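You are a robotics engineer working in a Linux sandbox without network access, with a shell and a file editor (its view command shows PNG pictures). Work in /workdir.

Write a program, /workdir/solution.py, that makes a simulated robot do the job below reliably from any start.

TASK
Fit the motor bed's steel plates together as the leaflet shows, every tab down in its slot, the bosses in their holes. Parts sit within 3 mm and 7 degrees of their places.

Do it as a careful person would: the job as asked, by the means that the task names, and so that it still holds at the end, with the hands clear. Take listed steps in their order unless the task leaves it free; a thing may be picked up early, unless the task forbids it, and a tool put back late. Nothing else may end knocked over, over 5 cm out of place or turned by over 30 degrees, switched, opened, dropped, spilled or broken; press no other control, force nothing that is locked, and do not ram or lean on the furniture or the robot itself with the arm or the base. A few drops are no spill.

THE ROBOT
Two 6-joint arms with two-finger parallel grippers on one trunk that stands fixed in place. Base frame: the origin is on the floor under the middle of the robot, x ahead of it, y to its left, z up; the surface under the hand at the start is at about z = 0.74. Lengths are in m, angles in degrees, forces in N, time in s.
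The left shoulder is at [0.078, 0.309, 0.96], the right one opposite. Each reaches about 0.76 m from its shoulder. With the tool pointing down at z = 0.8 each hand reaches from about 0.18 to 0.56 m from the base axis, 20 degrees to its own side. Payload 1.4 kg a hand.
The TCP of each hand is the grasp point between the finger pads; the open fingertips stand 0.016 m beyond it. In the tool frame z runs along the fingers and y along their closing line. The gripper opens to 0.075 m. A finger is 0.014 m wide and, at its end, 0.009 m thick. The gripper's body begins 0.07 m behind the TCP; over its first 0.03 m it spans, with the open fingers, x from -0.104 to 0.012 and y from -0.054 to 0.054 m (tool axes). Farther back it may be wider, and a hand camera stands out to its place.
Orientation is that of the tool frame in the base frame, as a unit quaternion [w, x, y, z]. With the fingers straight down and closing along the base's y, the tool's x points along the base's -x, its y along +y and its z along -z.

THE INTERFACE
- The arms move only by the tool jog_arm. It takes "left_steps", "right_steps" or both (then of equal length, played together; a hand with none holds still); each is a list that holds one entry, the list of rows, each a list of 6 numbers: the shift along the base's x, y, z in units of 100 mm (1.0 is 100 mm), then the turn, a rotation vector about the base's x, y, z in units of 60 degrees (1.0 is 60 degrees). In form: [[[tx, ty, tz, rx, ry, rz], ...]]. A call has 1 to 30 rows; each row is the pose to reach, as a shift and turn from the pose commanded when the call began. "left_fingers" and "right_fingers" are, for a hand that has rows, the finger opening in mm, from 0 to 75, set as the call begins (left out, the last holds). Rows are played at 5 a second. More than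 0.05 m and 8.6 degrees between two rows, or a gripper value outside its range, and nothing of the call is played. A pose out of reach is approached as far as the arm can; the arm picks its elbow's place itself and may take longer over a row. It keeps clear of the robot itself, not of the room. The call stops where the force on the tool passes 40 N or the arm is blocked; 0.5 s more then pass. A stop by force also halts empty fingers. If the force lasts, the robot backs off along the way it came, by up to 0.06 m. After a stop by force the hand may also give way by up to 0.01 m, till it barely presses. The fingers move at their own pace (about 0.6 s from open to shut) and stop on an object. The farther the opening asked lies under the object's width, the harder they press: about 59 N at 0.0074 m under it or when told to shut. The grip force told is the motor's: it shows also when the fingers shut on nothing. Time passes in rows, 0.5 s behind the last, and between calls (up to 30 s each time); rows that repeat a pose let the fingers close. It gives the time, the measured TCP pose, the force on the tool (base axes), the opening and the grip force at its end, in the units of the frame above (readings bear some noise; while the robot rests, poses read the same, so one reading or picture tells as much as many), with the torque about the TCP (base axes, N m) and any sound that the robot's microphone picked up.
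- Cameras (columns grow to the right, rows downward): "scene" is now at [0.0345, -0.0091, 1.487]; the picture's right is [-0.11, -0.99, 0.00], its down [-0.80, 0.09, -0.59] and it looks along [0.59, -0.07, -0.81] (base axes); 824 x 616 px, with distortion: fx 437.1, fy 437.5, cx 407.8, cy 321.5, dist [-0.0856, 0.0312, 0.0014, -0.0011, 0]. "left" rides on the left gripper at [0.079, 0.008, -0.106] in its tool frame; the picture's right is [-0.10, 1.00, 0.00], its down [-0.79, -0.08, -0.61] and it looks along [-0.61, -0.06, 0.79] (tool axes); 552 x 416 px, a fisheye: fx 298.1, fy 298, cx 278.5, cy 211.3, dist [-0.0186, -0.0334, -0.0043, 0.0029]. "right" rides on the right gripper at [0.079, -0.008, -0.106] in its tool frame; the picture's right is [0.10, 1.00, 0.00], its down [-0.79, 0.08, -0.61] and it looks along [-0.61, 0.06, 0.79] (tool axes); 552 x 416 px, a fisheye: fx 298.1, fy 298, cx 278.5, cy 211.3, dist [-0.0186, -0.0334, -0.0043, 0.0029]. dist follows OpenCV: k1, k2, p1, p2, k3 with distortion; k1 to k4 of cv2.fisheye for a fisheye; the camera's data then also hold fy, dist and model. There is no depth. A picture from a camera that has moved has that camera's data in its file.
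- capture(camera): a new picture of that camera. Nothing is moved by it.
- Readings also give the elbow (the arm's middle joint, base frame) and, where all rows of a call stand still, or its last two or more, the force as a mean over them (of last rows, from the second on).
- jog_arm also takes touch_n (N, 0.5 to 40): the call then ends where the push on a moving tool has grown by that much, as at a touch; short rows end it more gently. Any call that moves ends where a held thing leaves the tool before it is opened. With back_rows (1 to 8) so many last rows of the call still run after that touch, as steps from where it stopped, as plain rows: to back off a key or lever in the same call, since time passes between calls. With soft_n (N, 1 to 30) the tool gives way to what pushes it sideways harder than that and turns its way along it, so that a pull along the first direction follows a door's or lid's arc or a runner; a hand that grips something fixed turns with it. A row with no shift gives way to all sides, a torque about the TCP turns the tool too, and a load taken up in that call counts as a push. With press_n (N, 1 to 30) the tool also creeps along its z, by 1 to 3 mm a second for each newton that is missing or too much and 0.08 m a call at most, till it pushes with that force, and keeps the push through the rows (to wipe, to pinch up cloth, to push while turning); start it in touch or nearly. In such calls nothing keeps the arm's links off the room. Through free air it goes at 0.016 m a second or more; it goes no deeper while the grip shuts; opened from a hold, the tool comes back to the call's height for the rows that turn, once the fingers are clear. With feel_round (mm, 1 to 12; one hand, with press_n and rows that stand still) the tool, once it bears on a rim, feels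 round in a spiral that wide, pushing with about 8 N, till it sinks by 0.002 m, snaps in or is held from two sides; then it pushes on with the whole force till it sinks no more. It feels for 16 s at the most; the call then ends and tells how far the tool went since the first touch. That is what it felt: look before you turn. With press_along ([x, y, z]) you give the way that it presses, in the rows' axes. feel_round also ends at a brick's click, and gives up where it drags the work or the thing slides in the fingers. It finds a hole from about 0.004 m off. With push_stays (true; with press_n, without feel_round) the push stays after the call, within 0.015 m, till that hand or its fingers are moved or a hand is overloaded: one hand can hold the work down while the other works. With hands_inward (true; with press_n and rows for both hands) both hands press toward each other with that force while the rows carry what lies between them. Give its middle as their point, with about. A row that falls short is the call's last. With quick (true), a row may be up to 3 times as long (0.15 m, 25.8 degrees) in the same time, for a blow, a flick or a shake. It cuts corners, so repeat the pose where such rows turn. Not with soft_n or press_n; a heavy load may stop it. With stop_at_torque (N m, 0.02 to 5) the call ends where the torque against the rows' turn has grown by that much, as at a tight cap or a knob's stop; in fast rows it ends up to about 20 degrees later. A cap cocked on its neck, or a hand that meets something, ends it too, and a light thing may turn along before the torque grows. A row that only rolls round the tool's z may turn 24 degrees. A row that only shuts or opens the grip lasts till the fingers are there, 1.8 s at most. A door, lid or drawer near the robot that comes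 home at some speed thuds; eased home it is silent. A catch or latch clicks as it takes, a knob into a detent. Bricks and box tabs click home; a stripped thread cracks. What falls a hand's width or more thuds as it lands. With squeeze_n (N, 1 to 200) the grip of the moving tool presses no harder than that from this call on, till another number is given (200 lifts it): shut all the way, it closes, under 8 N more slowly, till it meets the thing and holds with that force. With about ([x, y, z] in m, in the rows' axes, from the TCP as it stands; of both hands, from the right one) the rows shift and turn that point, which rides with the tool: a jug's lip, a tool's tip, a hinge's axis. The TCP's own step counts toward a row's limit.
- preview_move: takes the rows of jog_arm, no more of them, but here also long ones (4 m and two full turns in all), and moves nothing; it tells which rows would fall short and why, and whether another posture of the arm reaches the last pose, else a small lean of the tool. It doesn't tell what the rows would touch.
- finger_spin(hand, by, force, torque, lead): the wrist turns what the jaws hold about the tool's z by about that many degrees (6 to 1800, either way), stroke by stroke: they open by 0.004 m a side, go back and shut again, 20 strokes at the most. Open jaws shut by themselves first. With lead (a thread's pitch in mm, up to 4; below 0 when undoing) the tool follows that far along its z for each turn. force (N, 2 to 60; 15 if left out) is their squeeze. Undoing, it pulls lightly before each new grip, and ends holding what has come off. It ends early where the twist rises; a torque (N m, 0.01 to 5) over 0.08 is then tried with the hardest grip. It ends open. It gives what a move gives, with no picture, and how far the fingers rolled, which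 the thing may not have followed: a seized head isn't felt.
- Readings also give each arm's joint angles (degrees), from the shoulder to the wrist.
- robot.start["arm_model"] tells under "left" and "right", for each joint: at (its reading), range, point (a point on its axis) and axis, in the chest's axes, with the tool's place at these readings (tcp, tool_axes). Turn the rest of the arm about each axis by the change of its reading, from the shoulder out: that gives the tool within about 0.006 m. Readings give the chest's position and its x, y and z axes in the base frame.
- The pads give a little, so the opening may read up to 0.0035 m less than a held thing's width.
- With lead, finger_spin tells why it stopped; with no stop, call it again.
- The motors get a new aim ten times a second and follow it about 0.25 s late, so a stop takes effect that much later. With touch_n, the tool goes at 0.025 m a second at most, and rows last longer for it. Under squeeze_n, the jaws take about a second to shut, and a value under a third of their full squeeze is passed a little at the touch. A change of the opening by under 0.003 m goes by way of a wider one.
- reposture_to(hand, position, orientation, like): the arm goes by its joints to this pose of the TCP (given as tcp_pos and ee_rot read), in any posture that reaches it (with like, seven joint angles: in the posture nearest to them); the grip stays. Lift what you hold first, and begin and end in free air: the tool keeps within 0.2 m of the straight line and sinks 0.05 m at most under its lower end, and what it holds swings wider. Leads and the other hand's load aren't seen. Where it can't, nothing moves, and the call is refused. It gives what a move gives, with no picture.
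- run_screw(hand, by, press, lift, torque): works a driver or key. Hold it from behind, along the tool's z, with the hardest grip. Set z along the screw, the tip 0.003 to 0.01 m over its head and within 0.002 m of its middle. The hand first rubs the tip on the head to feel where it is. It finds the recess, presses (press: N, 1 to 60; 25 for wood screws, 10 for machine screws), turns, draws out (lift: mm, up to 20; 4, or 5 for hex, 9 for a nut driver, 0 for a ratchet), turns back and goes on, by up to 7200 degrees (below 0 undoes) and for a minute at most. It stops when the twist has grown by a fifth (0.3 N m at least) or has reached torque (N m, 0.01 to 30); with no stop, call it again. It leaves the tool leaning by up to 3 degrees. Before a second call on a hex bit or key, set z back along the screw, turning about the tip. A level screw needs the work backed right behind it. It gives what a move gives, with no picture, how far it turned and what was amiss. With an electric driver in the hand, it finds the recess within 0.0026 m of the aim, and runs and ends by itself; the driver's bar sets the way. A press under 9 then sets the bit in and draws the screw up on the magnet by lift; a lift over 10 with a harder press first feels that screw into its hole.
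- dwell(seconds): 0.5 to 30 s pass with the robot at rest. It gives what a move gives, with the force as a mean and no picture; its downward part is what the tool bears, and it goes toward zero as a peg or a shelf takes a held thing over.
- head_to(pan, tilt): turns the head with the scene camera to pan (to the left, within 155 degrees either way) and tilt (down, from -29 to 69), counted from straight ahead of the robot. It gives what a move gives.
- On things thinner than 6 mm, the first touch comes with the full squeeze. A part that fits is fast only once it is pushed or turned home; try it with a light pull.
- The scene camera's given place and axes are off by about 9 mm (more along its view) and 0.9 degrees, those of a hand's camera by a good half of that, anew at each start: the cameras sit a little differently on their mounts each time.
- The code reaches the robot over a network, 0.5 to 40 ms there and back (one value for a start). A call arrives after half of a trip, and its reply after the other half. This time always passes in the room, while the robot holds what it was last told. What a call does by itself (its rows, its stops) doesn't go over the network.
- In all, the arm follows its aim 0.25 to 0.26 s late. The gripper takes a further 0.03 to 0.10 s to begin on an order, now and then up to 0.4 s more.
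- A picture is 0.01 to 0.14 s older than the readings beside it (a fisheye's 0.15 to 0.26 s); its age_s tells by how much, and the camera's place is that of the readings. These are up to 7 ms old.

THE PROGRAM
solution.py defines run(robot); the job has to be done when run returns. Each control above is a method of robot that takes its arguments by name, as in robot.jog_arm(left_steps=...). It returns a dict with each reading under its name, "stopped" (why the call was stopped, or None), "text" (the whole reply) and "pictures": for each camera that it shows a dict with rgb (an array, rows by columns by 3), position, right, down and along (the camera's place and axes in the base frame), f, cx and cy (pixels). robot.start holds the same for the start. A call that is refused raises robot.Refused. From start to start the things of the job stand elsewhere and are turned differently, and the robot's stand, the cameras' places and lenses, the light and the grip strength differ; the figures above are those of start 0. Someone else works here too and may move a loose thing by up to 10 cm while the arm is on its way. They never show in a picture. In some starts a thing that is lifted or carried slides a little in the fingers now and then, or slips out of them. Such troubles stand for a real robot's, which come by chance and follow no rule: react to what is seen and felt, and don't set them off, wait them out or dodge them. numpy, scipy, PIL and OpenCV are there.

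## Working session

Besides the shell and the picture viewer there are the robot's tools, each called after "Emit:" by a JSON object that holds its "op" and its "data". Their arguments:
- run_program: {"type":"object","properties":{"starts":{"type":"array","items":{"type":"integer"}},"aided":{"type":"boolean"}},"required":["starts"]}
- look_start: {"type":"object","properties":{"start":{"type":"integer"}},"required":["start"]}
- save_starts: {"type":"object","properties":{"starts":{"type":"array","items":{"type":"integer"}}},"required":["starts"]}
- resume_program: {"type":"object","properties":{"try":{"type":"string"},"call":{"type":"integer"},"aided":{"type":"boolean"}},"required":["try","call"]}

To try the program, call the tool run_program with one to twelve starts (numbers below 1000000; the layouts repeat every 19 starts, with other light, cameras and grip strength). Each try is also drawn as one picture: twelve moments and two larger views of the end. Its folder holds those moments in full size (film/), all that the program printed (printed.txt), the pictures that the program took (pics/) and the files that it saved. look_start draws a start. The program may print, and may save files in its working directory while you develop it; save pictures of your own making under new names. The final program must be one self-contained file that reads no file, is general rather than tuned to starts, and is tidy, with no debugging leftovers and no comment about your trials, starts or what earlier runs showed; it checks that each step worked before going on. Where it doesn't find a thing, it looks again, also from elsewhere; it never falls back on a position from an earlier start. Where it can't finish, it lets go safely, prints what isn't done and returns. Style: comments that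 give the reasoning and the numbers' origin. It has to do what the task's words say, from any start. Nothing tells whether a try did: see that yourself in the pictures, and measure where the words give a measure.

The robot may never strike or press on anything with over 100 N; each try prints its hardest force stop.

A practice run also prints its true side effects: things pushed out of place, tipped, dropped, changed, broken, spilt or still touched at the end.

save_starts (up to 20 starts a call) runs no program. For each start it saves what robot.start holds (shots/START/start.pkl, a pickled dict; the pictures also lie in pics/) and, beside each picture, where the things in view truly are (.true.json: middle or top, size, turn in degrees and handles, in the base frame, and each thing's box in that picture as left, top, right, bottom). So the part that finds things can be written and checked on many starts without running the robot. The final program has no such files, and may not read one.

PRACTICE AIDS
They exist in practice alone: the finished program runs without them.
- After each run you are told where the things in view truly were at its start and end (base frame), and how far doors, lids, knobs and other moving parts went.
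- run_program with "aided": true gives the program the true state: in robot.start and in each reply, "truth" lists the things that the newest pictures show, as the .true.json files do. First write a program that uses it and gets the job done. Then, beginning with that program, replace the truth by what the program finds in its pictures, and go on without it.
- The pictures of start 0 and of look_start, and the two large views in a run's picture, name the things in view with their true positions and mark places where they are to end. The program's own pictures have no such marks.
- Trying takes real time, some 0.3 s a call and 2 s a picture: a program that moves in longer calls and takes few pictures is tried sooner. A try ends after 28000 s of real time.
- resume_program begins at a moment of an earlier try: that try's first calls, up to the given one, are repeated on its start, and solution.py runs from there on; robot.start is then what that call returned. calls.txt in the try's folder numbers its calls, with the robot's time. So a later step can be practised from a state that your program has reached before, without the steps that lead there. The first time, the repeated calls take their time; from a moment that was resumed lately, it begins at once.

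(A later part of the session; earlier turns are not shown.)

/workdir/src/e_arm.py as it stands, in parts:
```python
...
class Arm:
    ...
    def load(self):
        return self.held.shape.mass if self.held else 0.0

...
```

```bash
cd /workdir && cat src/e_arm.py src/f_bench.py
```

```text
# --------------------------------------------------------------------------------------
# Driving an arm. All moves are planned in joint angles and sent as rows of poses.
# --------------------------------------------------------------------------------------

class Trouble(Exception):
    """A step went wrong in a way that a fresh look and another try may mend."""


class Link:
    """The robot, with its newest readings."""

    def __init__(self, robot):
        self.robot, self.reading = robot, robot.start

    def call(self, control, **arguments):
        self.reading = getattr(self.robot, control)(**arguments)
        return self.reading

    def picture(self, camera):
        return self.robot.capture(camera=camera)["pictures"][camera]


class Arm:
    STIFFNESS = np.array([80.0, 80.0, 80.0, 12.0, 10.0, 10.0])         # N m per rad, from the sag under a known load
    FRICTION = np.array([0.25, 0.75, 0.55, 0.4, 0.38, 0.4]) * DEG      # by this much a joint trails its command

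    def __init__(self, link, hand):
        self.link, self.hand = link, hand
        self.calibration = Calibration(hand)
        self.friction = self.FRICTION.copy()
        self.trim = np.zeros(6)       # what the command needs on top of friction and load, learnt as it goes
        self.side = np.zeros(6)       # the way each joint last moved
        self.drift = np.zeros(6)      # what the newest picture showed beyond the calibration
        self.held, self.grip = None, None
        self.aim = self.goal = self.angles
        self.aim_known = False

    @property
    def angles(self):
        """The joints as read, in this program's counting. They are told to 0.1 degrees only, the TCP's place more finely."""
        reading, mirror = self.link.reading, 1 if self.hand == "left" else -1
        q = np.array(reading[self.hand + "_joint angles"])[[0, 1, 3, 4, 5, 6]] - [0, 0, 90, 90, 90, 0]
        axes = forward(self.hand, q * [-mirror, 1, 1, 1, mirror, mirror] * DEG)[0][:3, :3]
        return backward(self.hand, pose(reading[self.hand + "_tcp_pos"],
                                        orthonormal(axes + 2 * from_quaternion(reading[self.hand + "_ee_rot"]))))

    @property
    def opening(self):
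        return self.link.reading[self.hand + "_gripper_width"]

    @property
    def load(self):
        return self.held.shape.mass if self.held else 0.0

    def tool_at(self, angles):
        return moved(self.calibration.tool(angles, self.side, self.load)[0], self.drift)

    @property
    def tool(self):
        return self.tool_at(self.angles)

    def rough_angles(self, tool):
        """Good to half a degree, and quick."""
        values = self.calibration.values
        return backward(self.hand, about(SHOULDER[self.hand], from_six(-values[:6])) @ tool) - values[6:12]

    def angles_for(self, tool):
        """The readings at which the tool truly is at this pose."""
        angles = self.rough_angles(tool)
        for _ in range(3):
            angles = backward(self.hand, moved(forward(self.hand, angles)[0], difference(tool, self.tool_at(angles))))
        return angles

    def things(self, angles=None, opening=None):
        """The hand and the arm as shapes."""
        tool, places = self.calibration.tool(self.angles if angles is None else angles, self.side, self.load)
        return hand_things(moved(tool, self.drift), self.opening if opening is None else opening) + limb_things(places)

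    def _play(self, aims, **options):
        """Send commanded angles, one row each."""
        while len(aims):
            origin = forward(self.hand, self.aim)[0]
            rows = np.array([difference(forward(self.hand, aim)[0], origin) for aim in aims[:30]])
            rows = rows[:max(1, np.sum(np.cumsum(np.linalg.norm(rows[:, 3:], axis=1) > 100 * DEG) == 0))]
            steps = {self.hand + "_steps": [(rows / np.repeat([0.1, 60 * DEG], 3)).tolist()]}
            reply = self.link.call("jog_arm", **steps, **options)
            self.aim, aims = aims[len(rows) - 1], aims[len(rows):]
            if reply["stopped"] or "short by" in reply["text"]:
                self.aim = self.goal = self.angles
                self.aim_known = False
                raise Trouble(f"the {self.hand} arm stopped: {reply['stopped'] or 'out of reach'}")

    def renew_aim(self):
        """After a stop the commanded pose is known only roughly; a move to where the arm is sets it anew."""
        here = forward(self.hand, self.angles)[0]
        try:
            self.link.call("reposture_to", hand=self.hand, position=here[:3, 3].tolist(),
                           orientation=to_quaternion(here[:3, :3]), like=list(self.link.reading[self.hand + "_joint angles"]))
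        except self.link.robot.Refused:
            return
        self.aim, self.goal, self.aim_known = backward(self.hand, here), self.angles, True

    def follow(self, path, push=None, bear=1.0, fingers=None, shake=None):
        """Go through these readings, one row each.

        The joints are soft, so the command leads each by its friction, and by the bend that the load (`bear` of it)
        and the wanted `push` (force and the point where it acts, one pair a row) will cause. With `shake` (one number
        a row, in units of the friction) the command goes to and fro instead, so that the joints cannot stick.
        """
        aims, last = [], self.aim
        for row, angles in enumerate(path):
            self.side = np.clip(self.side + (angles - self.goal) / (0.06 * DEG), -1, 1) * (shake is None)
            lead = self.side * self.friction if shake is None else (-1) ** row * shake[row] * self.FRICTION * [1, 1, -1, 1, 1, 1]
            self.goal = angles
            tool, _, slopes = forward(self.hand, angles)
            forces = [] if push is None else [(push[row][0], apply(tool, push[row][1]))]
            if self.held:
                forces.append((EZ * 9.81 * self.load * bear, apply(tool @ self.grip, self.held.shape.middle)))
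            wrench = sum((np.r_[force, cross(at - tool[:3, 3], force)] for force, at in forces), np.zeros(6))
            aim = angles + lead + self.trim + slopes.T @ wrench / self.STIFFNESS
            aim = np.clip(aim, LOWEST + np.array([1, 1, 4, 1, 1, 1]) * DEG, HIGHEST - DEG / 2)
            aims += self.between(last, aim, 45 * MM, 7.5)
            last = aim
        self._play(aims, **({} if fingers is None else {self.hand + "_fingers": float(fingers / MM)}))

    def between(self, start, end, step, degrees, ease=False):
        """Angles from start to end, so close that the tool moves `step` and turns `degrees` at most."""
        poses = [forward(self.hand, start + (end - start) * t)[0] for t in np.linspace(0, 1, 5)]
        pace = 4 * max(np.linalg.norm(difference(a, b).reshape(2, 3), axis=1) @ np.diag([1 / step, 1 / (degrees * DEG)]) @ axis
                       for a, b in zip(poses, poses[1:]) for axis in np.eye(2))
        count = int(pace * (1.35 if ease else 1.05)) + (2 if ease else 1)
        t = np.arange(1, count + 1) / count
        if ease:                  # gentle at both ends, so that nothing held is shaken
            t = t - 0.55 * np.sin(2 * np.pi * t) / (2 * np.pi)
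        return [start + (end - start) * share for share in t]

    def straight(self, start, end, step, degrees=4.0):
        """Angles along the straight way between two poses of the tool."""
        change = difference(end, start)
        count = max(1, int(np.ceil(max(np.linalg.norm(change[:3]) / step, np.linalg.norm(change[3:]) / (degrees * DEG)) - 1e-6)))
        return [self.angles_for(moved(start, change * (i + 1) / count)) for i in range(count)]

    def learn_lag(self, rate):
        """In free air, whatever the joints still miss goes into the next commands."""
        miss = np.clip(self.goal - self.angles, -1.5 * DEG, 1.5 * DEG)
        self.trim = self.trim + rate * miss
        self.friction = np.clip(self.friction + 0.12 * miss * self.side, 0.5 * self.FRICTION, 1.8 * self.FRICTION)

    def steady(self, tool, within, size=2.2):
        """Come to rest at this pose in free air. A shake that dies away leaves each joint within about 0.06 degrees."""
        goal = self.angles_for(tool)
        self.follow(self.between(self.goal, goal, 8 * MM, 2.5))
        for _ in range(4):
            self.side = np.zeros(6)
            goal = self.angles_for(tool)
            self.follow([goal] * 18, shake=np.r_[np.linspace(size, 0.8, 16), 0, 0])
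            self.trim = self.trim + 0.7 * np.clip(goal - self.angles, -DEG, DEG)
            miss = difference(self.tool, tool)
            if np.linalg.norm(miss[:3]) + 0.05 * np.linalg.norm(miss[3:]) < within:
                break


# --------------------------------------------------------------------------------------
# The bench: what is known to be where, and looking and moving about on it.
# --------------------------------------------------------------------------------------

def note(*words):
    print(*words, flush=True)


def other(hand):
    return HANDS[hand == "left"]


def viewpoint(hand, target, yaw, pitch, distance, roll=0.0, aside=0.0):
    """The tool's pose from which the target shows 17 degrees above the picture's middle, clear of the fingers."""
    camera = pose(axes=tool_axes(yaw, pitch, roll)) @ MOUNT[hand]
    sight = camera[:3, :3] @ rotation(EY * aside * DEG) @ rotation(EX * 17 * DEG) @ EZ
    return pose(target - sight * distance, camera[:3, :3]) @ inverse(MOUNT[hand])


class Bench:
    """The sole plate, where the first scene picture puts it, is the measure of all places."""

    def __init__(self, robot):
        self.link = Link(robot)
        self.arms = {hand: Arm(self.link, hand) for hand in HANDS}
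        self.sole = None
        self.fitted = []          # parts that are in their places
        self.loose = []           # parts that are not
        self.fixtures = []        # stands, rest and block
        self.floor = TABLE + 0.085    # till the bench is surveyed, stay above the tallest thing on it
        self.wall = 0.72
        self.scene_error = np.eye(4)

    @property
    def things(self):
        return ([self.sole] if self.sole else []) + self.fitted + self.loose + self.fixtures

    def obstacles(self, arm, without=()):
        """All that this arm and its load must keep clear of."""
        things = [thing for thing in self.things if thing is not arm.held and thing not in without]
        return Obstacles(things + self.arms[other(arm.hand)].things(), self.wall, self.floor)

    # ---- moving ----

    def clearance(self, arm, angles, obstacles, opening=None):
        things = arm.things(angles, opening)
        if arm.held:
            things.append(Thing(arm.held.shape, things[2].pose @ arm.grip))
        return obstacles.clearance(things)

    def route(self, arm, goal, opening=None):
        """Postures to go through, by the joints, to reach the goal without touching anything."""
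        obstacles, start = self.obstacles(arm), arm.goal
        need = min(20 * MM, *(self.clearance(arm, end, obstacles, opening) - 2 * MM for end in (start, goal)))

        def raised(angles, by):
            angles = arm.angles_for(shift(z=by) @ arm.tool_at(angles))
            return np.clip(angles, LOWEST + np.array([3, 3, 14, 3, 3, 3]) * DEG, HIGHEST - 3 * DEG)
        detours = [[]] + [vias for by in (0.04, 0.1) for vias in
                          ([raised(start, by)], [raised(goal, by)], [raised(start, by), raised(goal, by)])]
        detours.append([raised(start, 0.1), self.parking(arm), raised(goal, 0.1)])
        for vias in detours:
            stops = [start, *vias, goal]
            if all(self.clearance(arm, angles, obstacles, opening) >= need
                   for a, b in zip(stops, stops[1:]) for angles in arm.between(a, b, 20 * MM, 6)):
                return stops[1:]
        return None

    def travel(self, arm, goal, fingers=None):
        if not arm.aim_known:
            arm.renew_aim()
        stops = self.route(arm, goal, fingers)
        if stops is None:
            raise Trouble(f"no clear way for the {arm.hand} arm")
        step = 30 * MM if arm.held else 40 * MM
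        path = [angles for a, b in zip([arm.goal] + stops, stops) for angles in arm.between(a, b, step, 6.5, ease=True)]
        arm.drift = np.zeros(6)
        # The last rows stand still, as a hand's picture is a quarter of a second old when it comes.
        arm.follow(path + [goal] * 2, fingers=fingers)
        arm.learn_lag(0.2)

    def parking(self, arm):
        side = 1 if arm.hand == "left" else -1
        return backward(arm.hand, pose((0.22, side * 0.55, 0.96), tool_axes(side * 30, -10)))

    def park(self, arm):
        if np.abs(arm.goal - self.parking(arm)).max() > DEG:
            self.travel(arm, self.parking(arm))

    # ---- looking ----

    def register(self, view, spread):
        """Correct the camera's pose by the sole plate and what is fitted on it; the fit, if they show well enough."""
        anchors, frame = [self.sole] + self.fitted, pose(view.eye)
        edges = Edges(view, anchors, self.things)
        if len(edges) < 100:
            return None
        middle = edges.points.mean(0)
        doubt = np.linalg.norm(spread[:3]) + np.linalg.norm(spread[3:]) * np.linalg.norm(middle - view.eye)
        result = fit([view], anchors, frame, spread, self.things) if doubt < 6 * MM else None
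        if result is None or result.support < 0.5:
            wide = np.clip(1.5 * doubt, 10 * MM, 56 * MM)
            turns = [0] + both_ways(3, 6) if doubt > 12 * MM else [0]
            depths = [0] + both_ways(0.012) if doubt > 12 * MM else [0]
            motions = [about(middle, turn(EZ, a)) @ pose(unit(middle - view.eye) * d) for a in turns for d in depths]
            starts = scan([edges], motions, grid(2 * MM, wide, wide) @ view.pose[:3, :2].T, 2.0)
            result = best_fit([view], anchors, frame, np.maximum(spread, spreads(2, 0.4)), self.things, starts,
                              reach=(6, 4, 2.5, 1.5, 1, 1))
        if result.support < 0.4 or result.count < 80:
            return None
        view.pose = inverse(result.motion) @ view.pose
        return result

    def look(self, camera):
        """A new picture, with the camera's pose as well as it can be known."""
        picture = self.link.picture(camera)
        view = View(picture)
        view.picture = picture
        view.blockers = [thing for hand in HANDS if hand != camera for thing in self.arms[hand].things()]
        if camera == "scene":
            view.pose = view.told @ self.scene_error
            view.anchored = self.sole is not None and self.register(view, spreads(1, 0.15)) is not None
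            return view
        arm = self.arms[camera]
        calibration = arm.calibration
        state = (backward(camera, view.told @ inverse(MOUNT[camera])), arm.side, arm.load)
        view.pose, slopes = calibration.camera(*state)
        blank_own_hand(view, calibration.mount, arm.opening)
        spread = 1.5 * np.sqrt(np.diag(slopes @ calibration.covariance @ slopes.T) + calibration.SCATTER ** 2)
        if arm.held:
            arm.held.pose = view.pose @ inverse(calibration.mount) @ arm.grip
        result = self.register(view, spread)
        view.anchored = result is not None
        if view.anchored and np.all(np.diag(result.covariance) < spreads(1.0, 0.25) ** 2):
            calibration.learn(state, view.pose, result.covariance)
        tool = view.pose @ inverse(calibration.mount)
        arm.drift = difference(tool, calibration.tool(*state)[0])
        if arm.held:
            arm.held.pose = tool @ arm.grip
        return view

    def find_sole(self):
        for pan, tilt in ((0, 58), (12, 50), (-12, 64)):
            self.link.call("head_to", pan=pan, tilt=tilt)
            view = self.look("scene")
            level = shift(z=TABLE + 8 * MM)
            turns = [turn(EZ, a) @ level for a in range(-90, 90, 3)]
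            fits = []
            for _, place in EdgeMap([view]).find(*top_edges([Thing(SOLE, np.eye(4))], 200), turns, 4, 12 * MM,
                                                 ((0.25, -0.3), (0.7, 0.3))):
                sole = Thing(SOLE, place)
                # The camera is off by about 9 mm and 0.9 degrees; seen from the plate, that is a tilt and a lift.
                result = fit([view], [sole], place, spreads((5, 5, 12), (0.9, 0.9, 3)), reach=(5, 4, 2.5, 1.5, 1, 1))
                fits.append((result.evidence, result.support, result.motion @ place))
            _, support, seen = max(fits, key=lambda entry: entry[0])
            if support > 0.4:
                spot = view.on_level(view.project(seen[:3, 3]), level[2, 3])
                self.sole = Thing(SOLE, pose(spot) @ turn(EZ, heading(seen[:3, 0])))
                view.pose = self.sole.pose @ inverse(seen) @ view.pose
                self.scene_error = inverse(view.told) @ view.pose
                return view
        raise Trouble("the sole plate is not to be seen")

    def calibrate(self, arm):
        """Look at the sole plate from postures like those of the work. The pictures also serve the survey."""
        side = 1 if arm.hand == "right" else -1
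        middle, views, pictures = self.sole.pose[:3, 3], [], [self.link.robot.start["pictures"][arm.hand]]
        arm.calibration.mount = find_mount(arm.hand, pictures, arm.opening)
        # Shift of the aim from the plate's middle (ahead, outward), then yaw, pitch, roll and aside in degrees.
        for ahead, outward, *angles in ((0, 0, 35, -10, 0, 0), (-0.03, 0, 100, -5, 10, 0), (0.08, -0.05, 60, -40, -10, 0),
                                        (0.18, 0, 25, -35, 0, 0), (0.18, 0.16, 15, -35, 0, 0), (0, 0.06, -15, -5, -12, 0),
                                        (0, 0.2, 0, -15, 10, 0), (0, 0.26, 70, -25, 0, 0)):
            yaw, pitch, roll, aside = angles
            obstacles = self.obstacles(arm)
            for distance, more in itertools.product((0.26, 0.3, 0.34, 0.38), (0, -10, -20)):
                goal = arm.angles_for(viewpoint(arm.hand, middle + [ahead, -side * outward, 0], side * yaw, pitch + more,
                                                distance, side * roll, side * aside))
                if leeway(goal) > 4 and self.clearance(arm, goal, obstacles) >= Obstacles.FAR:
                    self.travel(arm, goal)
                    views.append(self.look(arm.hand))
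                    pictures.append(views[-1].picture)
                    break
            if len(pictures) == 5:
                arm.calibration.mount = find_mount(arm.hand, pictures, arm.opening)
                arm.calibration.solve()
        self.park(arm)
        return views
```

```bash
cd /workdir && cat src/g_survey.py src/h_plan.py
```

```text
# --------------------------------------------------------------------------------------
# Finding the parts.
# --------------------------------------------------------------------------------------

def standing(shape, x, y):
    """A plate in the groove at y of a stand, its lowest point on the 8 mm board."""
    return Thing(shape, shift(x * MM, y * MM, 8 * MM - shape.box[0, 2]))


STANDS = {SHORT_STAND: [standing(END_RIB, 0, y) for y in both_ways(78)] + [standing(MIDDLE_RIB, 0, y) for y in both_ways(26)],
          LONG_STAND: [standing(LONG_RIB, 0, y) for y in (0, -55)] + [standing(EYE, x, 55) for x in both_ways(50)]}
FLAT = spreads((6, 6, 0), (0, 0, 3))


def placed(things, place):
    return [Thing(thing.shape, place @ thing.pose) for thing in things]


def clearest(views, point, count):
    """The views that show this point largest."""
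    seeing = [view for view in views if (point - view.eye) @ view.pose[:3, 2] > 0 and view.shows(view.project(point))]
    return sorted(seeing, key=lambda view: np.linalg.norm(point - view.eye) / view.focal[0])[:count]


def find_fixture(edge_map, things, yaws, known, region=None):
    """The pose at which these things, which stand level on the bench, match best, and the fit there."""
    poses = [shift(z=TABLE) @ turn(EZ, yaw) for yaw in yaws]
    fits = []
    for _, place in edge_map.find(*top_edges(things, 110), poses, 4, 12 * MM, region):
        result = fit(clearest(edge_map.views, place[:3, 3], 5), placed(things, place), place, FLAT, known, gap=4)
        fits.append((result.motion @ place, result))
    return max(fits, key=lambda entry: entry[1].support * min(entry[1].count, 300))


def find_leaflet(view, sole):
    """It stands somewhere behind the work and leans back by 30 degrees."""
    foot = pose(sole.pose[:3, 3] + [0.37, 0, -8 * MM])
    leaflet = Thing(LEAFLET, foot @ turn(EY, -60))
    turns = [about(foot[:3, 3], turn(EZ, yaw)) for yaw in range(-16, 17, 2)]
    starts = scan([Edges(view, [leaflet])], turns, grid(4 * MM, 0.12, 0.2, 0), 2.0)
    leaflet.pose = best_fit([view], [leaflet], foot, spreads((100, 100, 2), (0, 2, 10)), (), starts).motion @ leaflet.pose
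    return leaflet


def lifted(height, tilt=np.eye(4), yaws=(0,)):
    return [shift(z=TABLE + height) @ turn(EZ, yaw) @ tilt for yaw in yaws]


def settle(views, thing, others):
    """Fit a roughly placed rail or boss; how well it then matches (0 if it sinks into another thing or floats)."""
    frame, spread, gap = ((thing.pose, spreads(5, (10, 4, 3)), 4) if thing.shape is RAIL
                          else (pose(thing.middle), spreads(3, (2, 2, 8)), 2))
    result = fit(clearest(views, thing.middle, 5), [thing], frame, spread, others, reach=(5, 3.5, 2.5, 1.5, 1), gap=gap)
    thing.pose = result.motion @ thing.pose
    if result.count < 40 or thing.overlaps(others) or abs(Obstacles(others).clearance([thing])) > 3 * MM:
        return 0.0
    return result.support


def distinct(found):
    """Of (match, thing) pairs, the best that leave each other room."""
    kept = []
    for match, thing in sorted(found, key=lambda entry: -entry[0]):
        if match > 0 and not thing.overlaps([t for _, t in kept]):
            kept.append((match, thing))
    return kept


def find_rails(views, known, count, region):
    """Rails lie flat on the sole plate or the bench, on the rest or the block, or askew on one of these."""
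    edge_map, yaws = EdgeMap(views, known), range(0, 180, 4)
    lies = ([lifted(height * MM, yaws=yaws) for height in (11.5, 3.5, 16)]
            + [lifted(12 * MM, turn(EX, roll), yaws) for roll in both_ways(25)]
            + [lifted(16 * MM, turn(EY, pitch), yaws) for pitch in both_ways(8)])
    found, sure = [], []
    for poses in lies:
        for _, place in edge_map.find(*top_edges([Thing(RAIL, np.eye(4))], 70), poses, 5, 15 * MM, region):
            rail = Thing(RAIL, place)
            if not rail.overlaps(sure):
                found = distinct(found + [(settle(views, rail, known + sure), rail)])
                sure = [thing for match, thing in found if match > 0.68]
            if len(sure) >= count:
                return found
    return found


def surfaces(spot, things):
    """Heights over the bench of what a small thing near this spot may rest on."""
    columns = spot + grid(8 * MM, 8 * MM, 8 * MM)
    levels = np.arange(0.5, 75) * MM
    points = np.c_[np.repeat(columns, len(levels), 0), np.tile(TABLE + levels, len(columns))]
    inside = np.any([thing.shape.distance(apply(inverse(thing.pose), points)) < 0 for thing in things], 0)
    tops = (inside.reshape(len(columns), -1) * (levels + 0.5 * MM)).max(1)
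    heights, votes = np.unique(np.round(tops / (4 * MM)) * 4 * MM, return_counts=True)
    return heights[np.argsort(-votes)[:2]]


def boss_at(views, spot, known, reach=13 * MM):
    """The likeliest boss near a spot, on its spigot, on its side or on its head, and how well it matches."""
    views, offsets = clearest(views, np.r_[spot, TABLE + 12 * MM], 4), grid(1.5 * MM, reach, reach, 0)
    near = [thing for thing in known if np.linalg.norm(thing.middle[:2] - spot) < thing.shape.radius + 0.12]
    best = (0.0, None)
    for rise, tilt, yaws in ((14.5, 0, [0]), (10.8, 90, range(0, 360, 20)), (8, 180, [0])):
        hits = []
        for height in surfaces(spot, known):
            for place in lifted(height + rise * MM, turn(EY, tilt), yaws):
                boss = Thing(BOSS, shift(*spot) @ place)
                sets = [Edges(view, [boss], near, 2) for view in views]
                hits += [(score, motion @ boss.pose) for score, motion in scan(sets, [np.eye(4)], offsets, 1.0, 1)]
        for _, place in sorted(hits, key=lambda hit: -hit[0])[:3]:
            boss = Thing(BOSS, place)
            # A boss on its head looks much like one on its spigot, and is far less likely.
            best = max(best, (settle(views, boss, known) - 0.06 * (tilt == 180), boss), key=lambda entry: entry[0])
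        if best[0] > 0.67:
            break
    return best


def find_bosses(views, known, count, region):
    found = []
    for spot in EdgeMap(views, known).spots(count + 7, region):
        found = distinct(found + [boss_at(views, spot, known)])
        if sum(match > 0.6 for match, _ in found) >= count:
            break
    return found


# --------------------------------------------------------------------------------------
# Choosing a hand and a grip that serve both where a part lies and where it is to go.
# --------------------------------------------------------------------------------------

PLATES = (LONG_RIB, MIDDLE_RIB, END_RIB, EYE)
ABOVE = 55 * MM                   # picks and places begin and end this far straight above
HALF_TURNS = [np.eye(4), turn(EZ, 180)]


class Grip:
    """The tool's pose in a part's frame, the part's width between the pads, and how little such a grip is liked."""

    def __init__(self, tool, width, cost, roll=0.0):
        self.tool, self.width, self.cost, self.roll = tool, width, cost, roll


def tips_at(x, z, pitch, roll=0.0):
    """The tool's pose with the middle of the pads' ends over x and their lowest corner at z (mm)."""
    axes = tool_axes(0, pitch, roll)
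    corners = np.array([(-7, 0, 16), (7, 0, 16), (-15, 0, 5)]) @ axes.T
    return pose((np.array([x, 0, z - corners[:, 2].min()]) - [1, 1, 0] * (axes @ [0, 0, 10])) * MM, axes)


def grips_for(shape):
    """Grips with the pads flat on the part, which leave it free to go into its place."""
    if shape in PLATES:           # over its middle, so that its weight does not twist it out of the pads
        return [Grip(tips_at(x, 33 if shape is EYE else 28, pitch), 5 * MM, (x / 20) ** 2 + (pitch / 50) ** 2)
                for pitch in range(-60, 31, 10) for x in ([0] if shape is EYE else [0] + both_ways(8, 16, 50))]
    if shape is RAIL:             # the tips end level with its underside, which is to lie on the ribs
        return [Grip(tips_at(x, -3, pitch), 34 * MM, (x / 20) ** 2 + (pitch / 35) ** 2)
                for pitch in range(-50, 31, 10) for x in [0] + both_ways(10, 25, 50)]
    return [Grip(tips_at(0, z, pitch), 21.6 * MM, (pitch / 45) ** 2 + (z + 5.5) / 3)
            for pitch in (0, -15, -30, -40, -50, -56, -62, 20, 40, 50) for z in (-5.5, -1)]


def symmetries(shape):
    return [turn(EZ, yaw) for yaw in range(0, 360, 15)] if shape is BOSS else HALF_TURNS


def lying(thing):
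    return thing.shape is BOSS and abs(thing.pose[2, 2]) < 0.7


def tidy_pose(thing):
    """Of the poses that look the same, the one that the grips are made for."""
    if thing.shape is RAIL and thing.pose[2, 2] < 0:
        thing.pose = thing.pose @ turn(EX, 180)
    if thing.shape is BOSS:       # with its y level
        thing.pose = thing.pose @ turn(EZ, heading(thing.pose[2, :2]))


def askew_grips(rail):
    """For a rail that leans: the hand stays more upright than the rail, and the pads meet two of its long edges."""
    lean = np.arctan2(rail.pose[2, 1], rail.pose[2, 2]) / DEG
    grips = []
    for roll in both_ways(*[abs(lean) * share for share in (1, 0.7, 0.4) if abs(lean) * share > 4]):
        sine, cosine = abs(np.sin(roll * DEG)), np.cos(roll * DEG)
        grips += [Grip(turn(EX, roll) @ tips_at(x, 3.5 * cosine - 17 * sine - 5, pitch), (34 * cosine + 7 * sine) * MM,
                       3 + abs(roll) / 15 + (x / 25) ** 2 + (pitch / 35) ** 2, roll)
                  for pitch in range(-40, 21, 20) for x in [0] + both_ways(25, 50)]
    return grips


def best_end(arm, poses, grip, opening, obstacles, rise, limit):
    """Of the part's poses, the one at which the arm stays farthest from its limits and from other things, and the cost."""
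    rated = []
    for place in poses:
        tools = [shift(z=z) @ place @ grip.tool for z in (2.5 * MM, rise / 2, rise)]   # the tips may just touch below
        room = leeway(arm.rough_angles(tools[0]))
        if room > 2:
            room = min(room, leeway(arm.rough_angles(tools[2])))
        if room > 2:
            rated.append(((max(0, 25 - room) / 12) ** 2 - room / 1000, place, tools))
    best = None
    for cost, place, tools in sorted(rated, key=lambda entry: entry[0]):
        if cost > limit - 0.1:
            break
        gap = Obstacles.FAR
        for tool in tools:
            gap = min(gap, obstacles.clearance(hand_things(tool, opening), 10 * MM)) if gap > 1.5 * MM else gap
        cost += (max(0, 10 - gap / MM) / 5) ** 2
        if gap > 1.5 * MM and cost < limit:
            limit, best = cost, place
    return (limit, best) if best is not None else (np.inf, None)


class Plan:
    """The arm takes the part, posed as `start`, with the fingers `spare` wider than it, and sets it down at `goal`."""

    def __init__(self, cost, arm, grip, start, spare, goal=None):
        self.cost, self.arm, self.grip, self.start, self.spare, self.goal = cost, arm, grip, start, spare, goal


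def around(bench, thing):
    return Obstacles([other for other in bench.things if other is not thing], bench.wall)


def plan_picks(bench, thing, grips):
    """The ways to take hold of the part, best first."""
    tidy_pose(thing)
    obstacles, plans = around(bench, thing), []
    if any(Thing(thing.shape, shift(z=z * MM) @ thing.pose).overlaps(obstacles.things) for z in (5, 10, 15)):
        return []                 # something lies on it
    starts = [thing.pose @ s for s in (HALF_TURNS if lying(thing) else symmetries(thing.shape))]
    for grip, arm in itertools.product(sorted(grips, key=lambda grip: grip.cost), bench.arms.values()):
        worst = min([plan.cost for plan in plans], default=np.inf) + 8
        for spare, more in ((16 * MM, 0), (8 * MM, 1.5)):
            cost, start = best_end(arm, starts, grip, grip.width + spare, obstacles, ABOVE, worst - grip.cost)
            if start is not None:
                plans.append(Plan(grip.cost + cost + more, arm, grip, start, spare))
                break
    return sorted(plans, key=lambda plan: plan.cost)


def plan_move(bench, thing, picks, goal, rise=ABOVE):
    """The best of the picks for bringing the part to this pose; None if none will do."""
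    obstacles, best = around(bench, thing), None
    goals = [goal @ s for s in symmetries(thing.shape)]
    for pick in picks:
        limit = (best.cost if best else np.inf) - pick.cost
        cost, end = best_end(pick.arm, goals, pick.grip, pick.grip.width + 10 * MM, obstacles, rise, limit)
        if end is not None:
            best = Plan(pick.cost + cost, pick.arm, pick.grip, pick.start, pick.spare, end)
    return best


def places(sole):
    """The leaflet's steps 2 to 7: each part's shape and its pose, from the slots in the sole plate."""
    def at(shape, x, y, z=0.0, yaw=0.0):
        return Thing(shape, sole.pose @ shift(x * MM, y * MM, z * MM) @ turn(EZ, yaw))
    far = np.sign(sole.pose[0, 0])    # the far ones come first, so that the arms need not reach over the near ones
    return ([at(LONG_RIB, x * far, 0, yaw=90) for x in (28, -28)]
            + [at(MIDDLE_RIB, 0, y * far) for y in both_ways(25)]
            + [at(END_RIB, 0, y * far) for y in both_ways(75)]
            + [at(EYE, 0, y * far) for y in both_ways(125)]
            + [at(RAIL, x * far, 0, 59.5, 90) for x in (46, -46)]
            + [at(BOSS, x * far, y, 71) for x in (46, -46) for y in both_ways(50)])
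```

```bash
cd /workdir && cat dev.py build.py rec.py e6.py && cat t16.py t22.py
```

```text
import glob,json,pickle,os,time,sys
for f in sorted(glob.glob('/workdir/src/*.py')): exec(compile(open(f).read(),f,'exec'))
from mont import mont
np.set_printoptions(precision=2,suppress=True,linewidth=200)
def loadview(path):
    d=json.load(open(path+'.json')); d['rgb']=cv2.imread(path+'.png')[...,::-1].copy(); return View(d)
def overlay(view,things,others=(),scale=2,crop=None,color=(0,255,0),gap=2.0,im=None):
    if im is None: im=cv2.resize(view.rgb[...,::-1],None,fx=scale,fy=scale,interpolation=cv2.INTER_CUBIC)
    if things:
      e=Edges(view,things,others,gap)
      if len(e):
        _,px,n=e.draw(np.eye(4)); w,c=e.look(px,n,2); m=(c*np.exp(-0.5*(w/0.8)**2)).max(1)
        for p,g in zip(px,m):
            cv2.circle(im,tuple(int(round(v*8)) for v in ((p+0.5)*scale-0.5)),5,color if g>0.3 else (0,0,255),-1,cv2.LINE_AA,3)
    if crop is not None: im=im[crop[1]*scale:crop[3]*scale,crop[0]*scale:crop[2]*scale]
    return im
def measure(pairs,face,sym=(1,1,1),reach=3,minn=3):
    acc={}
    for v,t,others in pairs:
        e=Edges(v,[t],others,1.0); P,px,n=e.draw(np.eye(4)); w,c=e.look(px,n,reach)
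        sc=c*np.exp(-0.5*(w/reach)**2); k=sc.argmax(1); r=w[np.arange(len(k)),k]; ok=sc.max(1)>0.4
        S=t.shape
        for i in np.flatnonzero(ok):
            j=e.index[i]
            if abs(S.first[j]@face)<0.99: continue
            if S.first[j]@t.pose[:3,:3].T@(v.eye-P[i])<0: continue
            o=t.pose[:3,:3]@S.second[j]; g=(v.project(P[i]+1e-5*o)-px[i])@n[i]/1e-5
            if abs(g)<700: continue
            mid=S.points[S.edge==S.edge[j]].mean(0)*1000; nn=S.second[j].copy()
            for a in range(3):
                if sym[a] and mid[a]<-1e-6: mid[a]*=-1; nn[a]*=-1
            mid=mid-np.array(face)*(mid@face)
            acc.setdefault((tuple(np.round(mid,1)+0),tuple(np.round(nn,1)+0)),[]).append(r[i]/g*1000)
    for k in sorted(acc):
        if len(acc[k])>=minn: print('  ',[float(x) for x in k[0]],[float(x) for x in k[1]],'%.2f'%np.median(acc[k]),len(acc[k]))
def lock(path,things,others=(),sp=(8,4)):
    v=loadview(path); best=None
    for a in (0,1):
        f=fit([v],things,v.pose,spreads(*sp),others,reach=(16,12,8,5,3,2,1.2,1.0,1.0)[a*2:])
        if best is None or f.evidence>best.evidence: best=f
    f=best; v.pose=inverse(f.motion)@v.pose; print(path[-9:],f.six[:3]*1000,f.six[3:]/DEG,round(f.support,2),f.count); return v

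def lock2(path,things,others=(),wide=0.036):
    v=loadview(path); e=Edges(v,things,others)
    mid=e.points.mean(0); ax=unit(mid-v.eye)
    off=grid(0.002,wide,wide)@v.pose[:3,:2].T
    hits=scan(e,[about(mid,turn(EZ,a))@pose(ax*d) for a in(-6,-3,0,3,6) for d in(-0.01,0,0.01)],off,2.0)
    fs=[fit([v],things,v.pose,spreads(15,5),others,reach=(6,4,2.5,1.5,1,1),start=to_six(inverse(v.pose)@m@v.pose)) for sc,m in hits]
    f=max(fs,key=lambda f:f.evidence); v.pose=inverse(f.motion)@v.pose; print(path[-9:],f.six[:3]*1000,f.six[3:]/DEG,round(f.support,2),f.count); return v
def refit(V,t,sp,others=(),reach=(6,4,2.5,1.5,1,1)):
    f=fit(V,[t],t.pose,spreads(*sp),others,reach=reach); t.pose=f.motion@t.pose; print(t.shape.name,t.pose[:3,3]*1000,heading(t.pose[:3,0]),round(f.support,2),f.count); return f

class Replay:
    class Refused(Exception): pass
    class End(BaseException): pass
    def __init__(s,d,stop=None):
        s.d=d; s.log=pickle.load(open(d+'/log.pkl','rb')); s.n=0; s.stop=stop
        s.files=dict(zip([i for i,l in enumerate(s.log) if l[0]=='capture'],sorted((f for f in glob.glob(d+'/pics/*.png') if '/000_' not in f),key=lambda f:int(os.path.basename(f).split('_')[0])))); s.start=s._fill(0)
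    def _fill(s,n):
        r=dict(s.log[n][2]); r['pictures']={k:dict(p,rgb=cv2.imread(s.files[n] if n else '%s/pics/000_%s.png'%(s.d,k))[...,::-1].copy()) for k,p in r.get('pictures',{}).items()}; return r
    def __getattr__(s,name):
        def f(**kw):
            s.n+=1
            if s.n>=len(s.log) or s.n==s.stop: raise s.End()
            if s.log[s.n][0]!=name: print('replay diverged at',s.n,name,s.log[s.n][0]); raise s.End()
            if 'refused' in s.log[s.n][2]: raise s.Refused()
            return s._fill(s.n)
        return f
def truth(s):
    T=[]
    for f in glob.glob(f'/workdir/shots/{s%19}/pics/*.true.json'):
        for t in json.load(open(f))["things"]:
            if not any(t['name']==u['name'] and np.allclose(t['centre'],u['centre'],atol=0.003) for u in T): T.append(t)
    return T
def survey_data(s):
    sole,V=pickle.load(open('/workdir/v/survey%d.pkl'%s,'rb')); views=[]
    for p,ps,us,an in V:
        v=View(p); v.pose=ps; v.usable=us; v.anchored=an; v.picture=p; views.append(v)
    return Thing(SOLE,sole),views
def truth_in(s,sole):
    T=truth(s); c=[t for t in T if t['name']=='sole plate'][0]['centre']
    X=sole.pose@turn(EZ,0 if sole.pose[0,0]>0 else 180)@inverse(pose((c[0],c[1],0.748)))
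    for t in T: t['p']=apply(X,np.array(t['centre']))
    return T
SH={s.name:s for s in (SOLE,LONG_RIB,MIDDLE_RIB,END_RIB,EYE,RAIL,BOSS,LONG_STAND,SHORT_STAND,REST,BLOCK,LEAFLET)}
def known_data(s): return [Thing(SH[n],p) for n,p in pickle.load(open('/workdir/v/known%d.pkl'%s,'rb'))]
def crop_at(v,things,others,scale=3,half=(110,80),at=None):
    c=v.project(np.mean([t.middle for t in things],0) if at is None else at).round().astype(int)
    c=np.clip(c,half,v.size-np.array(half))
    return overlay(v,things,others,scale=scale,crop=(c[0]-half[0],c[1]-half[1],c[0]+half[0],c[1]+half[1]))
def fake_bench(s):
    class R: start=pickle.load(open('/workdir/shots/%d/start.pkl'%s,'rb'))
    K=[Thing(SH[n],p) for n,p in pickle.load(open('/workdir/v/all%d.pkl'%s,'rb'))]
    rr=Replay('/workdir/runs/01%d_start%d'%(s>9,s)); b=Bench(rr)
    for arm in b.arms.values(): b.park(arm)
    b.find_sole()
    for h in HANDS: b.calibrate(b.arms[h])
    b.sole=K[0]; b.loose=[t for t in K if t.shape in PLATES+(RAIL,BOSS)]; b.fixtures=[t for t in K[1:] if t not in b.loose]; b.floor=TABLE; b.wall=[t for t in K if t.shape is LEAFLET][0].pose[0,3]+0.04
    return b
_fb=fake_bench
def fake_bench(s):
    f='/workdir/v/cal%d.pkl'%s
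    if not os.path.exists(f):
        b=_fb(s); pickle.dump([(a.calibration.values,a.calibration.mount,a.goal) for a in b.arms.values()],open(f,'wb')); return b
    class R: start=pickle.load(open('/workdir/shots/%d/start.pkl'%s,'rb'))
    b=Bench(R); K=[Thing(SH[n],p) for n,p in pickle.load(open('/workdir/v/all%d.pkl'%s,'rb'))]
    for a,(v,m,g) in zip(b.arms.values(),pickle.load(open(f,'rb'))): a.calibration.values=v; a.calibration.mount=m; a.goal=g
    b.sole=K[0]; b.loose=[t for t in K if t.shape in PLATES+(RAIL,BOSS)]; b.fixtures=[t for t in K[1:] if t not in b.loose]; b.floor=TABLE; b.wall=[t for t in K if t.shape is LEAFLET][0].pose[0,3]+0.04
    return b
import glob,sys
s=''.join(open(f).read() for f in sorted(glob.glob('/workdir/src/*.py')))
for f in sys.argv[1:]: s+='\n\n'+open(f).read()
open('/workdir/solution.py','w').write(s); compile(s,'s','exec'); print(s.count('\n'),'lines')
# dev only: records every reply (without pixels) so that a run can be replayed offline
import pickle,time,traceback,os
class Recorder:
    def __init__(s,robot):
        s._r=robot; s.start=robot.start; s.Refused=robot.Refused; s.log=[('start',{},s._strip(robot.start))]
    def _strip(s,r):
        r=dict(r); r['pictures']={k:{a:b for a,b in p.items() if a!='rgb'} for k,p in r.get('pictures',{}).items()}; return r
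    def __getattr__(s,name):
        def f(**kw):
            try: r=getattr(s._r,name)(**kw)
            except s.Refused as e: s.log.append((name,kw,{'refused':str(e)})); raise
            s.log.append((name,kw,s._strip(r))); return r
        return f
    def save(s): pickle.dump(s.log,open('log.pkl','wb'))
def run(robot):
    robot=Recorder(robot); np.set_printoptions(precision=2,suppress=True,linewidth=200)
    try:
        b=Bench(robot)
        for arm in b.arms.values(): b.park(arm)
        b.find_sole(); arm=b.arms['right']; b.calibrate(arm); rng=np.random.default_rng(0)
        g=arm.angles_for(pose(b.sole.pose[:3,3]+[0,0,0.13],tool_axes(90,-25))); b.travel(arm,g)
        J=forward('right',g)[2]
        def rep(name,E):
            E=np.array(E); print(name,'joint mean',E.mean(0)/DEG,'sd',E.std(0)/DEG,'tool sd',(E@J.T).std(0)*np.r_[[1000]*3,[1/DEG]*3])
        def dith(n,per,a0,a1):
            sg=np.array([1,1,-1,1,1,1])*rng.choice([-1,1])
            arm._play([g+sg*arm.FRICTION*(a0+(a1-a0)*i/(n-1))*(1 if (i//per)%2 else -1) for i in range(n)]+[g])
        for name,f in (('plain',lambda:None),('d1',lambda:dith(24,1,2.5,0.8)),('d2',lambda:dith(28,2,2.0,0.7)),('d3',lambda:dith(12,1,2.2,0.8))):
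            E=[]
            for k in range(8):
                arm.trim[:]=0
                away=g+rng.choice([-1,1],6)*2.5*DEG; arm.follow(arm.between(arm.goal,away,.02,3)); arm.follow(arm.between(arm.goal,g,.01,1.5)); f(); E.append(arm.angles-g)
            rep(name,E)
        # slow ramps: smallest steps
        for j in range(6):
            arm._play([g]); out=[]
            for k in range(14):
                a=g.copy(); a[j]+=arm.FRICTION[j]*(0.6+0.17*k); arm._play([a]); out.append((arm.angles-g)[j]/DEG)
            print('ramp',j+1,'step %.2f'%(arm.FRICTION[j]*.17/DEG),np.array(out))
        arm._play([g]); arm.goal=g
        # touch tests
        for pitch in (0,20,35,-20,-40,-50,-58,-66):
            at=np.array([0.45+0.0028*max(-pitch,0)-0.003*max(pitch,0),-0.53,TABLE]); R=tool_axes(-25,pitch)
            b.floor=TABLE
            top=arm.angles_for(pose(at+[0,0,0.13],R)); b.travel(arm,top,fingers=0.02)
            out=[]
            for z in np.arange(0.07,-0.021,-0.01):
                arm.follow(arm.straight(arm.tool_at(arm.goal),pose(at+[0,0,z],R),0.008)); 
                T=arm.things(); out.append([z*1000,(arm.tool[2,3]-TABLE)*1000,(min(t.probes[:,2].min() for t in T[:2])-TABLE)*1000,(T[3].probes[:,2].min()-TABLE)*1000])
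                if out[-1][1]-out[-1][0]>14: break
            print('pitch',pitch,[np.round(o,1).tolist() for o in out[-3:]],robot.log[-1][2]['right_ft_force'])
            arm.follow(arm.straight(arm.tool_at(arm.goal),arm.tool_at(top),0.02))
    except Exception: traceback.print_exc()
    finally: robot.save()
exec(open('dev.py').read())
def aligned(s,K):
    T=truth(s); L=[t for t in T if t['name']=='square middle rib']; F=np.array([t.middle for t in K if t.shape is MIDDLE_RIB]); L2=[t for t in T if t['name']=='long rib']; F2=np.array([t.middle for t in K if t.shape is LONG_RIB])
    R=K[0].pose@turn(EZ,0 if K[0].pose[0,0]>0 else 180); X=pose(axes=R[:3,:3])
    X[:3,3]=(F.mean(0)+F2.mean(0))/2-apply(X,(np.mean([t['centre'] for t in L],0)+np.mean([t['centre'] for t in L2],0))/2); X[2,3]=0
    for t in T: t['p']=apply(X,np.array(t['centre']))
    return T
if __name__=='__main__':
  for s in map(int,sys.argv[1:]):
    sole,views=survey_data(s); t0=time.time(); em=EdgeMap(views); K=known_data(s); T=aligned(s,K); x,y=sole.pose[:2,3]
    out=[]; L=find_leaflet(views[0],sole); K.append(L)
    for shape,n,f in ((RAIL,2,find_rails),(BOSS,4,find_bosses)):
        F=f(views,K,n,((.16,-.6),(L.pose[0,3]+.02,.6))); K=K+[t for m,t in F[:n]]
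        for i,(m,r) in enumerate(F[:n+2]):
            t=min([t for t in T if t['name']==shape.name],key=lambda t:np.linalg.norm(t['p']-r.middle)); d=np.linalg.norm(r.middle-t['p'])*1000
            out.append('%s%.2f:%.0fmm,%.0f/%d'%('(' if i==n else '',m,d,angle_between(r.pose[:3,2],EZ),t['tilt']))
        out.append('%.0fs |'%(time.time()-t0))
    print(s,*out)
    pickle.dump([(t.shape.name,t.pose) for t in K],open('v/all%d.pkl'%s,'wb'))
exec(open('dev.py').read())
for s in map(int,sys.argv[1:]):
    b=fake_bench(s); t0=time.time(); out=[]; P=places(b.sole); small=[t for t in b.loose if t.shape in (RAIL,BOSS)]
    def lift(t):
        tidy_pose(t); L=plan_picks(b,t,grips_for(t.shape)+(askew_grips(t) if t.shape is RAIL else [])); return L[0] if L else None
    on=[t for t in small if Obstacles([Thing(SOLE,shift(z=.008)@b.sole.pose)],floor=0).clearance([t])<3*MM]
    def d(p): return '--' if p is None else '%s%d%s:%.0f'%(p.arm.hand[0],-round(np.arctan2(p.grip.tool[0,2],-p.grip.tool[2,2])/DEG),'r%d'%p.grip.roll if p.grip.roll else '',p.cost)
    out.append('ON '+' '.join(t.shape.name[-4]+d(lift(t)) for t in on)+' |'); b.loose=[t for t in b.loose if t not in on]
    for g in P:
        if g.shape in PLATES: b.loose.remove([t for t in b.loose if t.shape is g.shape][0]); b.fitted.append(g); continue
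        C=[t for t in b.loose if t.shape is g.shape]
        if C:
            t=C[0]; p=plan_move(b,t,plan_picks(b,t,grips_for(t.shape)),g.pose)
            out.append(g.shape.name[-4].upper()+d(p)+('' if p else '(%s,%.2f,t%.0f)'%(d(lift(t)),min(np.linalg.norm((t.middle-SHOULDER[h])[:2]) for h in HANDS),angle_between(t.pose[:3,2],EZ)))); b.loose.remove(t)
        b.fitted.append(g)
    print(s,*out,'%.0fs'%(time.time()-t0),flush=True)
```

View /workdir/start0/pics/000_scene.png

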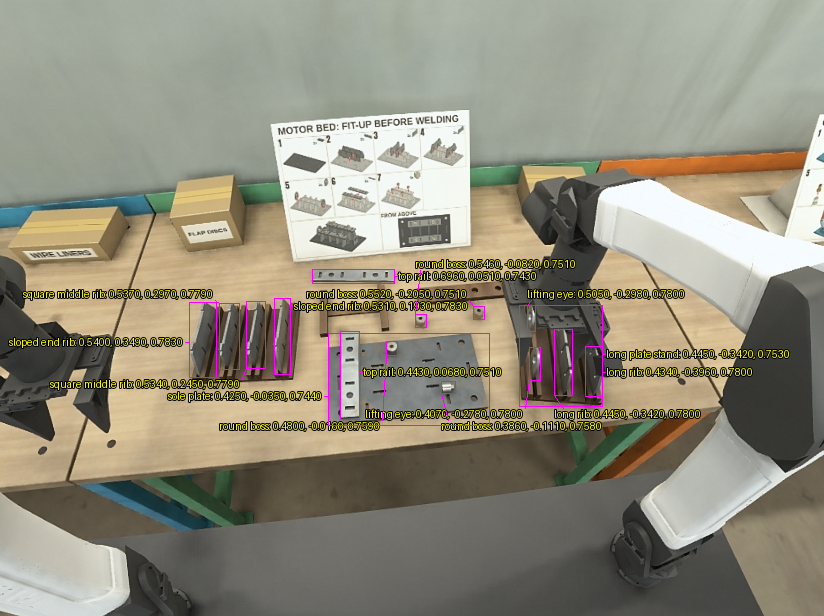

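```bash
cd /workdir && cat t13.py && cat e5.py && ls runs | tail -5 && python3 - <<'E'
import json
for t in json.load(open('/workdir/shots/8/pics/000_scene.true.json'))['things']: print(t)
E
```

```text
exec(open('dev.py').read())
for s in map(int,sys.argv[1:]):
    sole,views=survey_data(s); t0=time.time(); em=EdgeMap(views); known=[sole]; x,y=sole.pose[:2,3]; out=[]
    for shape,things,yaws,region in [(SHORT_STAND,STANDS[SHORT_STAND],range(-90,90,3),((.2,y),(.75,.66))),(LONG_STAND,STANDS[LONG_STAND],range(-60,61,3),((.2,-.66),(.75,y))),(REST,[],range(-90,90,3),((x,-.35),(.9,.35))),(BLOCK,[],range(-90,90,3),((x,-.45),(.9,.35)))]:
        things=[Thing(shape,np.eye(4))]+things
        p,f=find_fixture(em,things,yaws,known,region); known+=placed(things,p)
        out.append('%s %s %.1f %.2f/%d'%(shape.name[:5],((p[:2,3]-sole.pose[:2,3])*1000).round(),heading(p[:3,0])-heading(sole.pose[:3,0]),f.support,f.count))
    print(s,' | '.join(out),'%.0fs'%(time.time()-t0))
    pickle.dump([(t.shape.name,t.pose) for t in known],open('v/known%d.pkl'%s,'wb'))
def run(robot):
    robot=Recorder(robot); out={}
    try:
        try: print('read',len(open('/workdir/NOTES.md').read()))
        except Exception as e: print('no read',e)
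        b=Bench(robot)
        for arm in b.arms.values(): b.park(arm)
        views=[b.find_sole()]
        for h in HANDS: views+=b.calibrate(b.arms[h])
        print(b.sole.pose[:3,3],[int(v.anchored) for v in views[1:]],[len(a.calibration.samples) for a in b.arms.values()],time.process_time())
    except Exception: traceback.print_exc()
    finally: robot.save()
011_start16
011_start17
011_start18
012_start1
013_start1
{'name': 'square middle rib', 'centre': [0.392, 0.372, 0.779], 'size': [0.124, 0.005, 0.062], 'yaw': 0.0, 'tilt': 0, 'foot_top_z': [0.748, 0.81], 'box': [240, 284, 263, 345]}
{'name': 'long rib', 'centre': [0.395, -0.276, 0.78], 'size': [0.2, 0.005, 0.063], 'yaw': 14.0, 'tilt': 0, 'foot_top_z': [0.748, 0.811], 'box': [547, 293, 590, 388]}
{'name': 'sloped end rib', 'centre': [0.391, 0.424, 0.783], 'size': [0.156, 0.005, 0.07], 'yaw': 0.0, 'tilt': 0, 'foot_top_z': [0.748, 0.818], 'box': [213, 280, 245, 349]}
{'name': 'lifting eye', 'centre': [0.333, -0.235, 0.78], 'size': [0.048, 0.005, 0.063], 'yaw': 14.0, 'tilt': 0, 'foot_top_z': [0.748, 0.811], 'box': [541, 350, 557, 380]}
{'name': 'top rail', 'centre': [0.422, -0.069, 0.751], 'size': [0.186, 0.034, 0.007], 'yaw': -42.0, 'tilt': 0, 'foot_top_z': [0.748, 0.755], 'box': [427, 296, 498, 358]}
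{'name': 'square middle rib', 'centre': [0.392, 0.32, 0.779], 'size': [0.124, 0.005, 0.062], 'yaw': 0.0, 'tilt': 0, 'foot_top_z': [0.748, 0.81], 'box': [265, 301, 284, 348]}
{'name': 'long rib', 'centre': [0.408, -0.329, 0.78], 'size': [0.2, 0.005, 0.063], 'yaw': 14.0, 'tilt': 0, 'foot_top_z': [0.748, 0.811], 'box': [572, 290, 617, 384]}
{'name': 'sloped end rib', 'centre': [0.392, 0.268, 0.783], 'size': [0.156, 0.005, 0.07], 'yaw': 0.0, 'tilt': 0, 'foot_top_z': [0.748, 0.818], 'box': [290, 285, 313, 357]}
{'name': 'lifting eye', 'centre': [0.43, -0.211, 0.78], 'size': [0.048, 0.005, 0.063], 'yaw': 14.0, 'tilt': 0, 'foot_top_z': [0.748, 0.811], 'box': [527, 306, 541, 335]}
{'name': 'top rail', 'centre': [0.523, 0.128, 0.757], 'size': [0.186, 0.034, 0.007], 'yaw': 96.0, 'tilt': 0, 'foot_top_z': [0.754, 0.761], 'box': [337, 269, 419, 284]}
{'name': 'round boss', 'centre': [0.309, -0.087, 0.759], 'size': [0.022, 0.021, 0.023], 'yaw': 80.0, 'tilt': 0, 'foot_top_z': [0.748, 0.771], 'box': [465, 366, 478, 380]}
{'name': 'round boss', 'centre': [0.259, -0.133, 0.751], 'size': [0.022, 0.021, 0.023], 'yaw': -69.0, 'tilt': 0, 'foot_top_z': [0.74, 0.763], 'box': [488, 394, 501, 407]}
{'name': 'round boss', 'centre': [0.612, 0.259, 0.751], 'size': [0.022, 0.021, 0.023], 'yaw': -9.0, 'tilt': 0, 'foot_top_z': [0.74, 0.763]}
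{'name': 'round boss', 'centre': [0.601, -0.267, 0.751], 'size': [0.022, 0.021, 0.023], 'yaw': -74.0, 'tilt': 0, 'foot_top_z': [0.74, 0.763], 'box': [545, 257, 556, 268]}
{'name': 'sole plate', 'centre': [0.375, 0.015, 0.744], 'size': [0.29, 0.164, 0.008], 'yaw': -90.0, 'tilt': 0, 'foot_top_z': [0.74, 0.748], 'box': [347, 303, 492, 386]}
{'name': 'long plate stand', 'centre': [0.395, -0.276, 0.753], 'size': [0.15, 0.22, 0.026], 'yaw': -76.0, 'tilt': 0, 'foot_top_z': [0.74, 0.766], 'box': [516, 292, 615, 402]}
```

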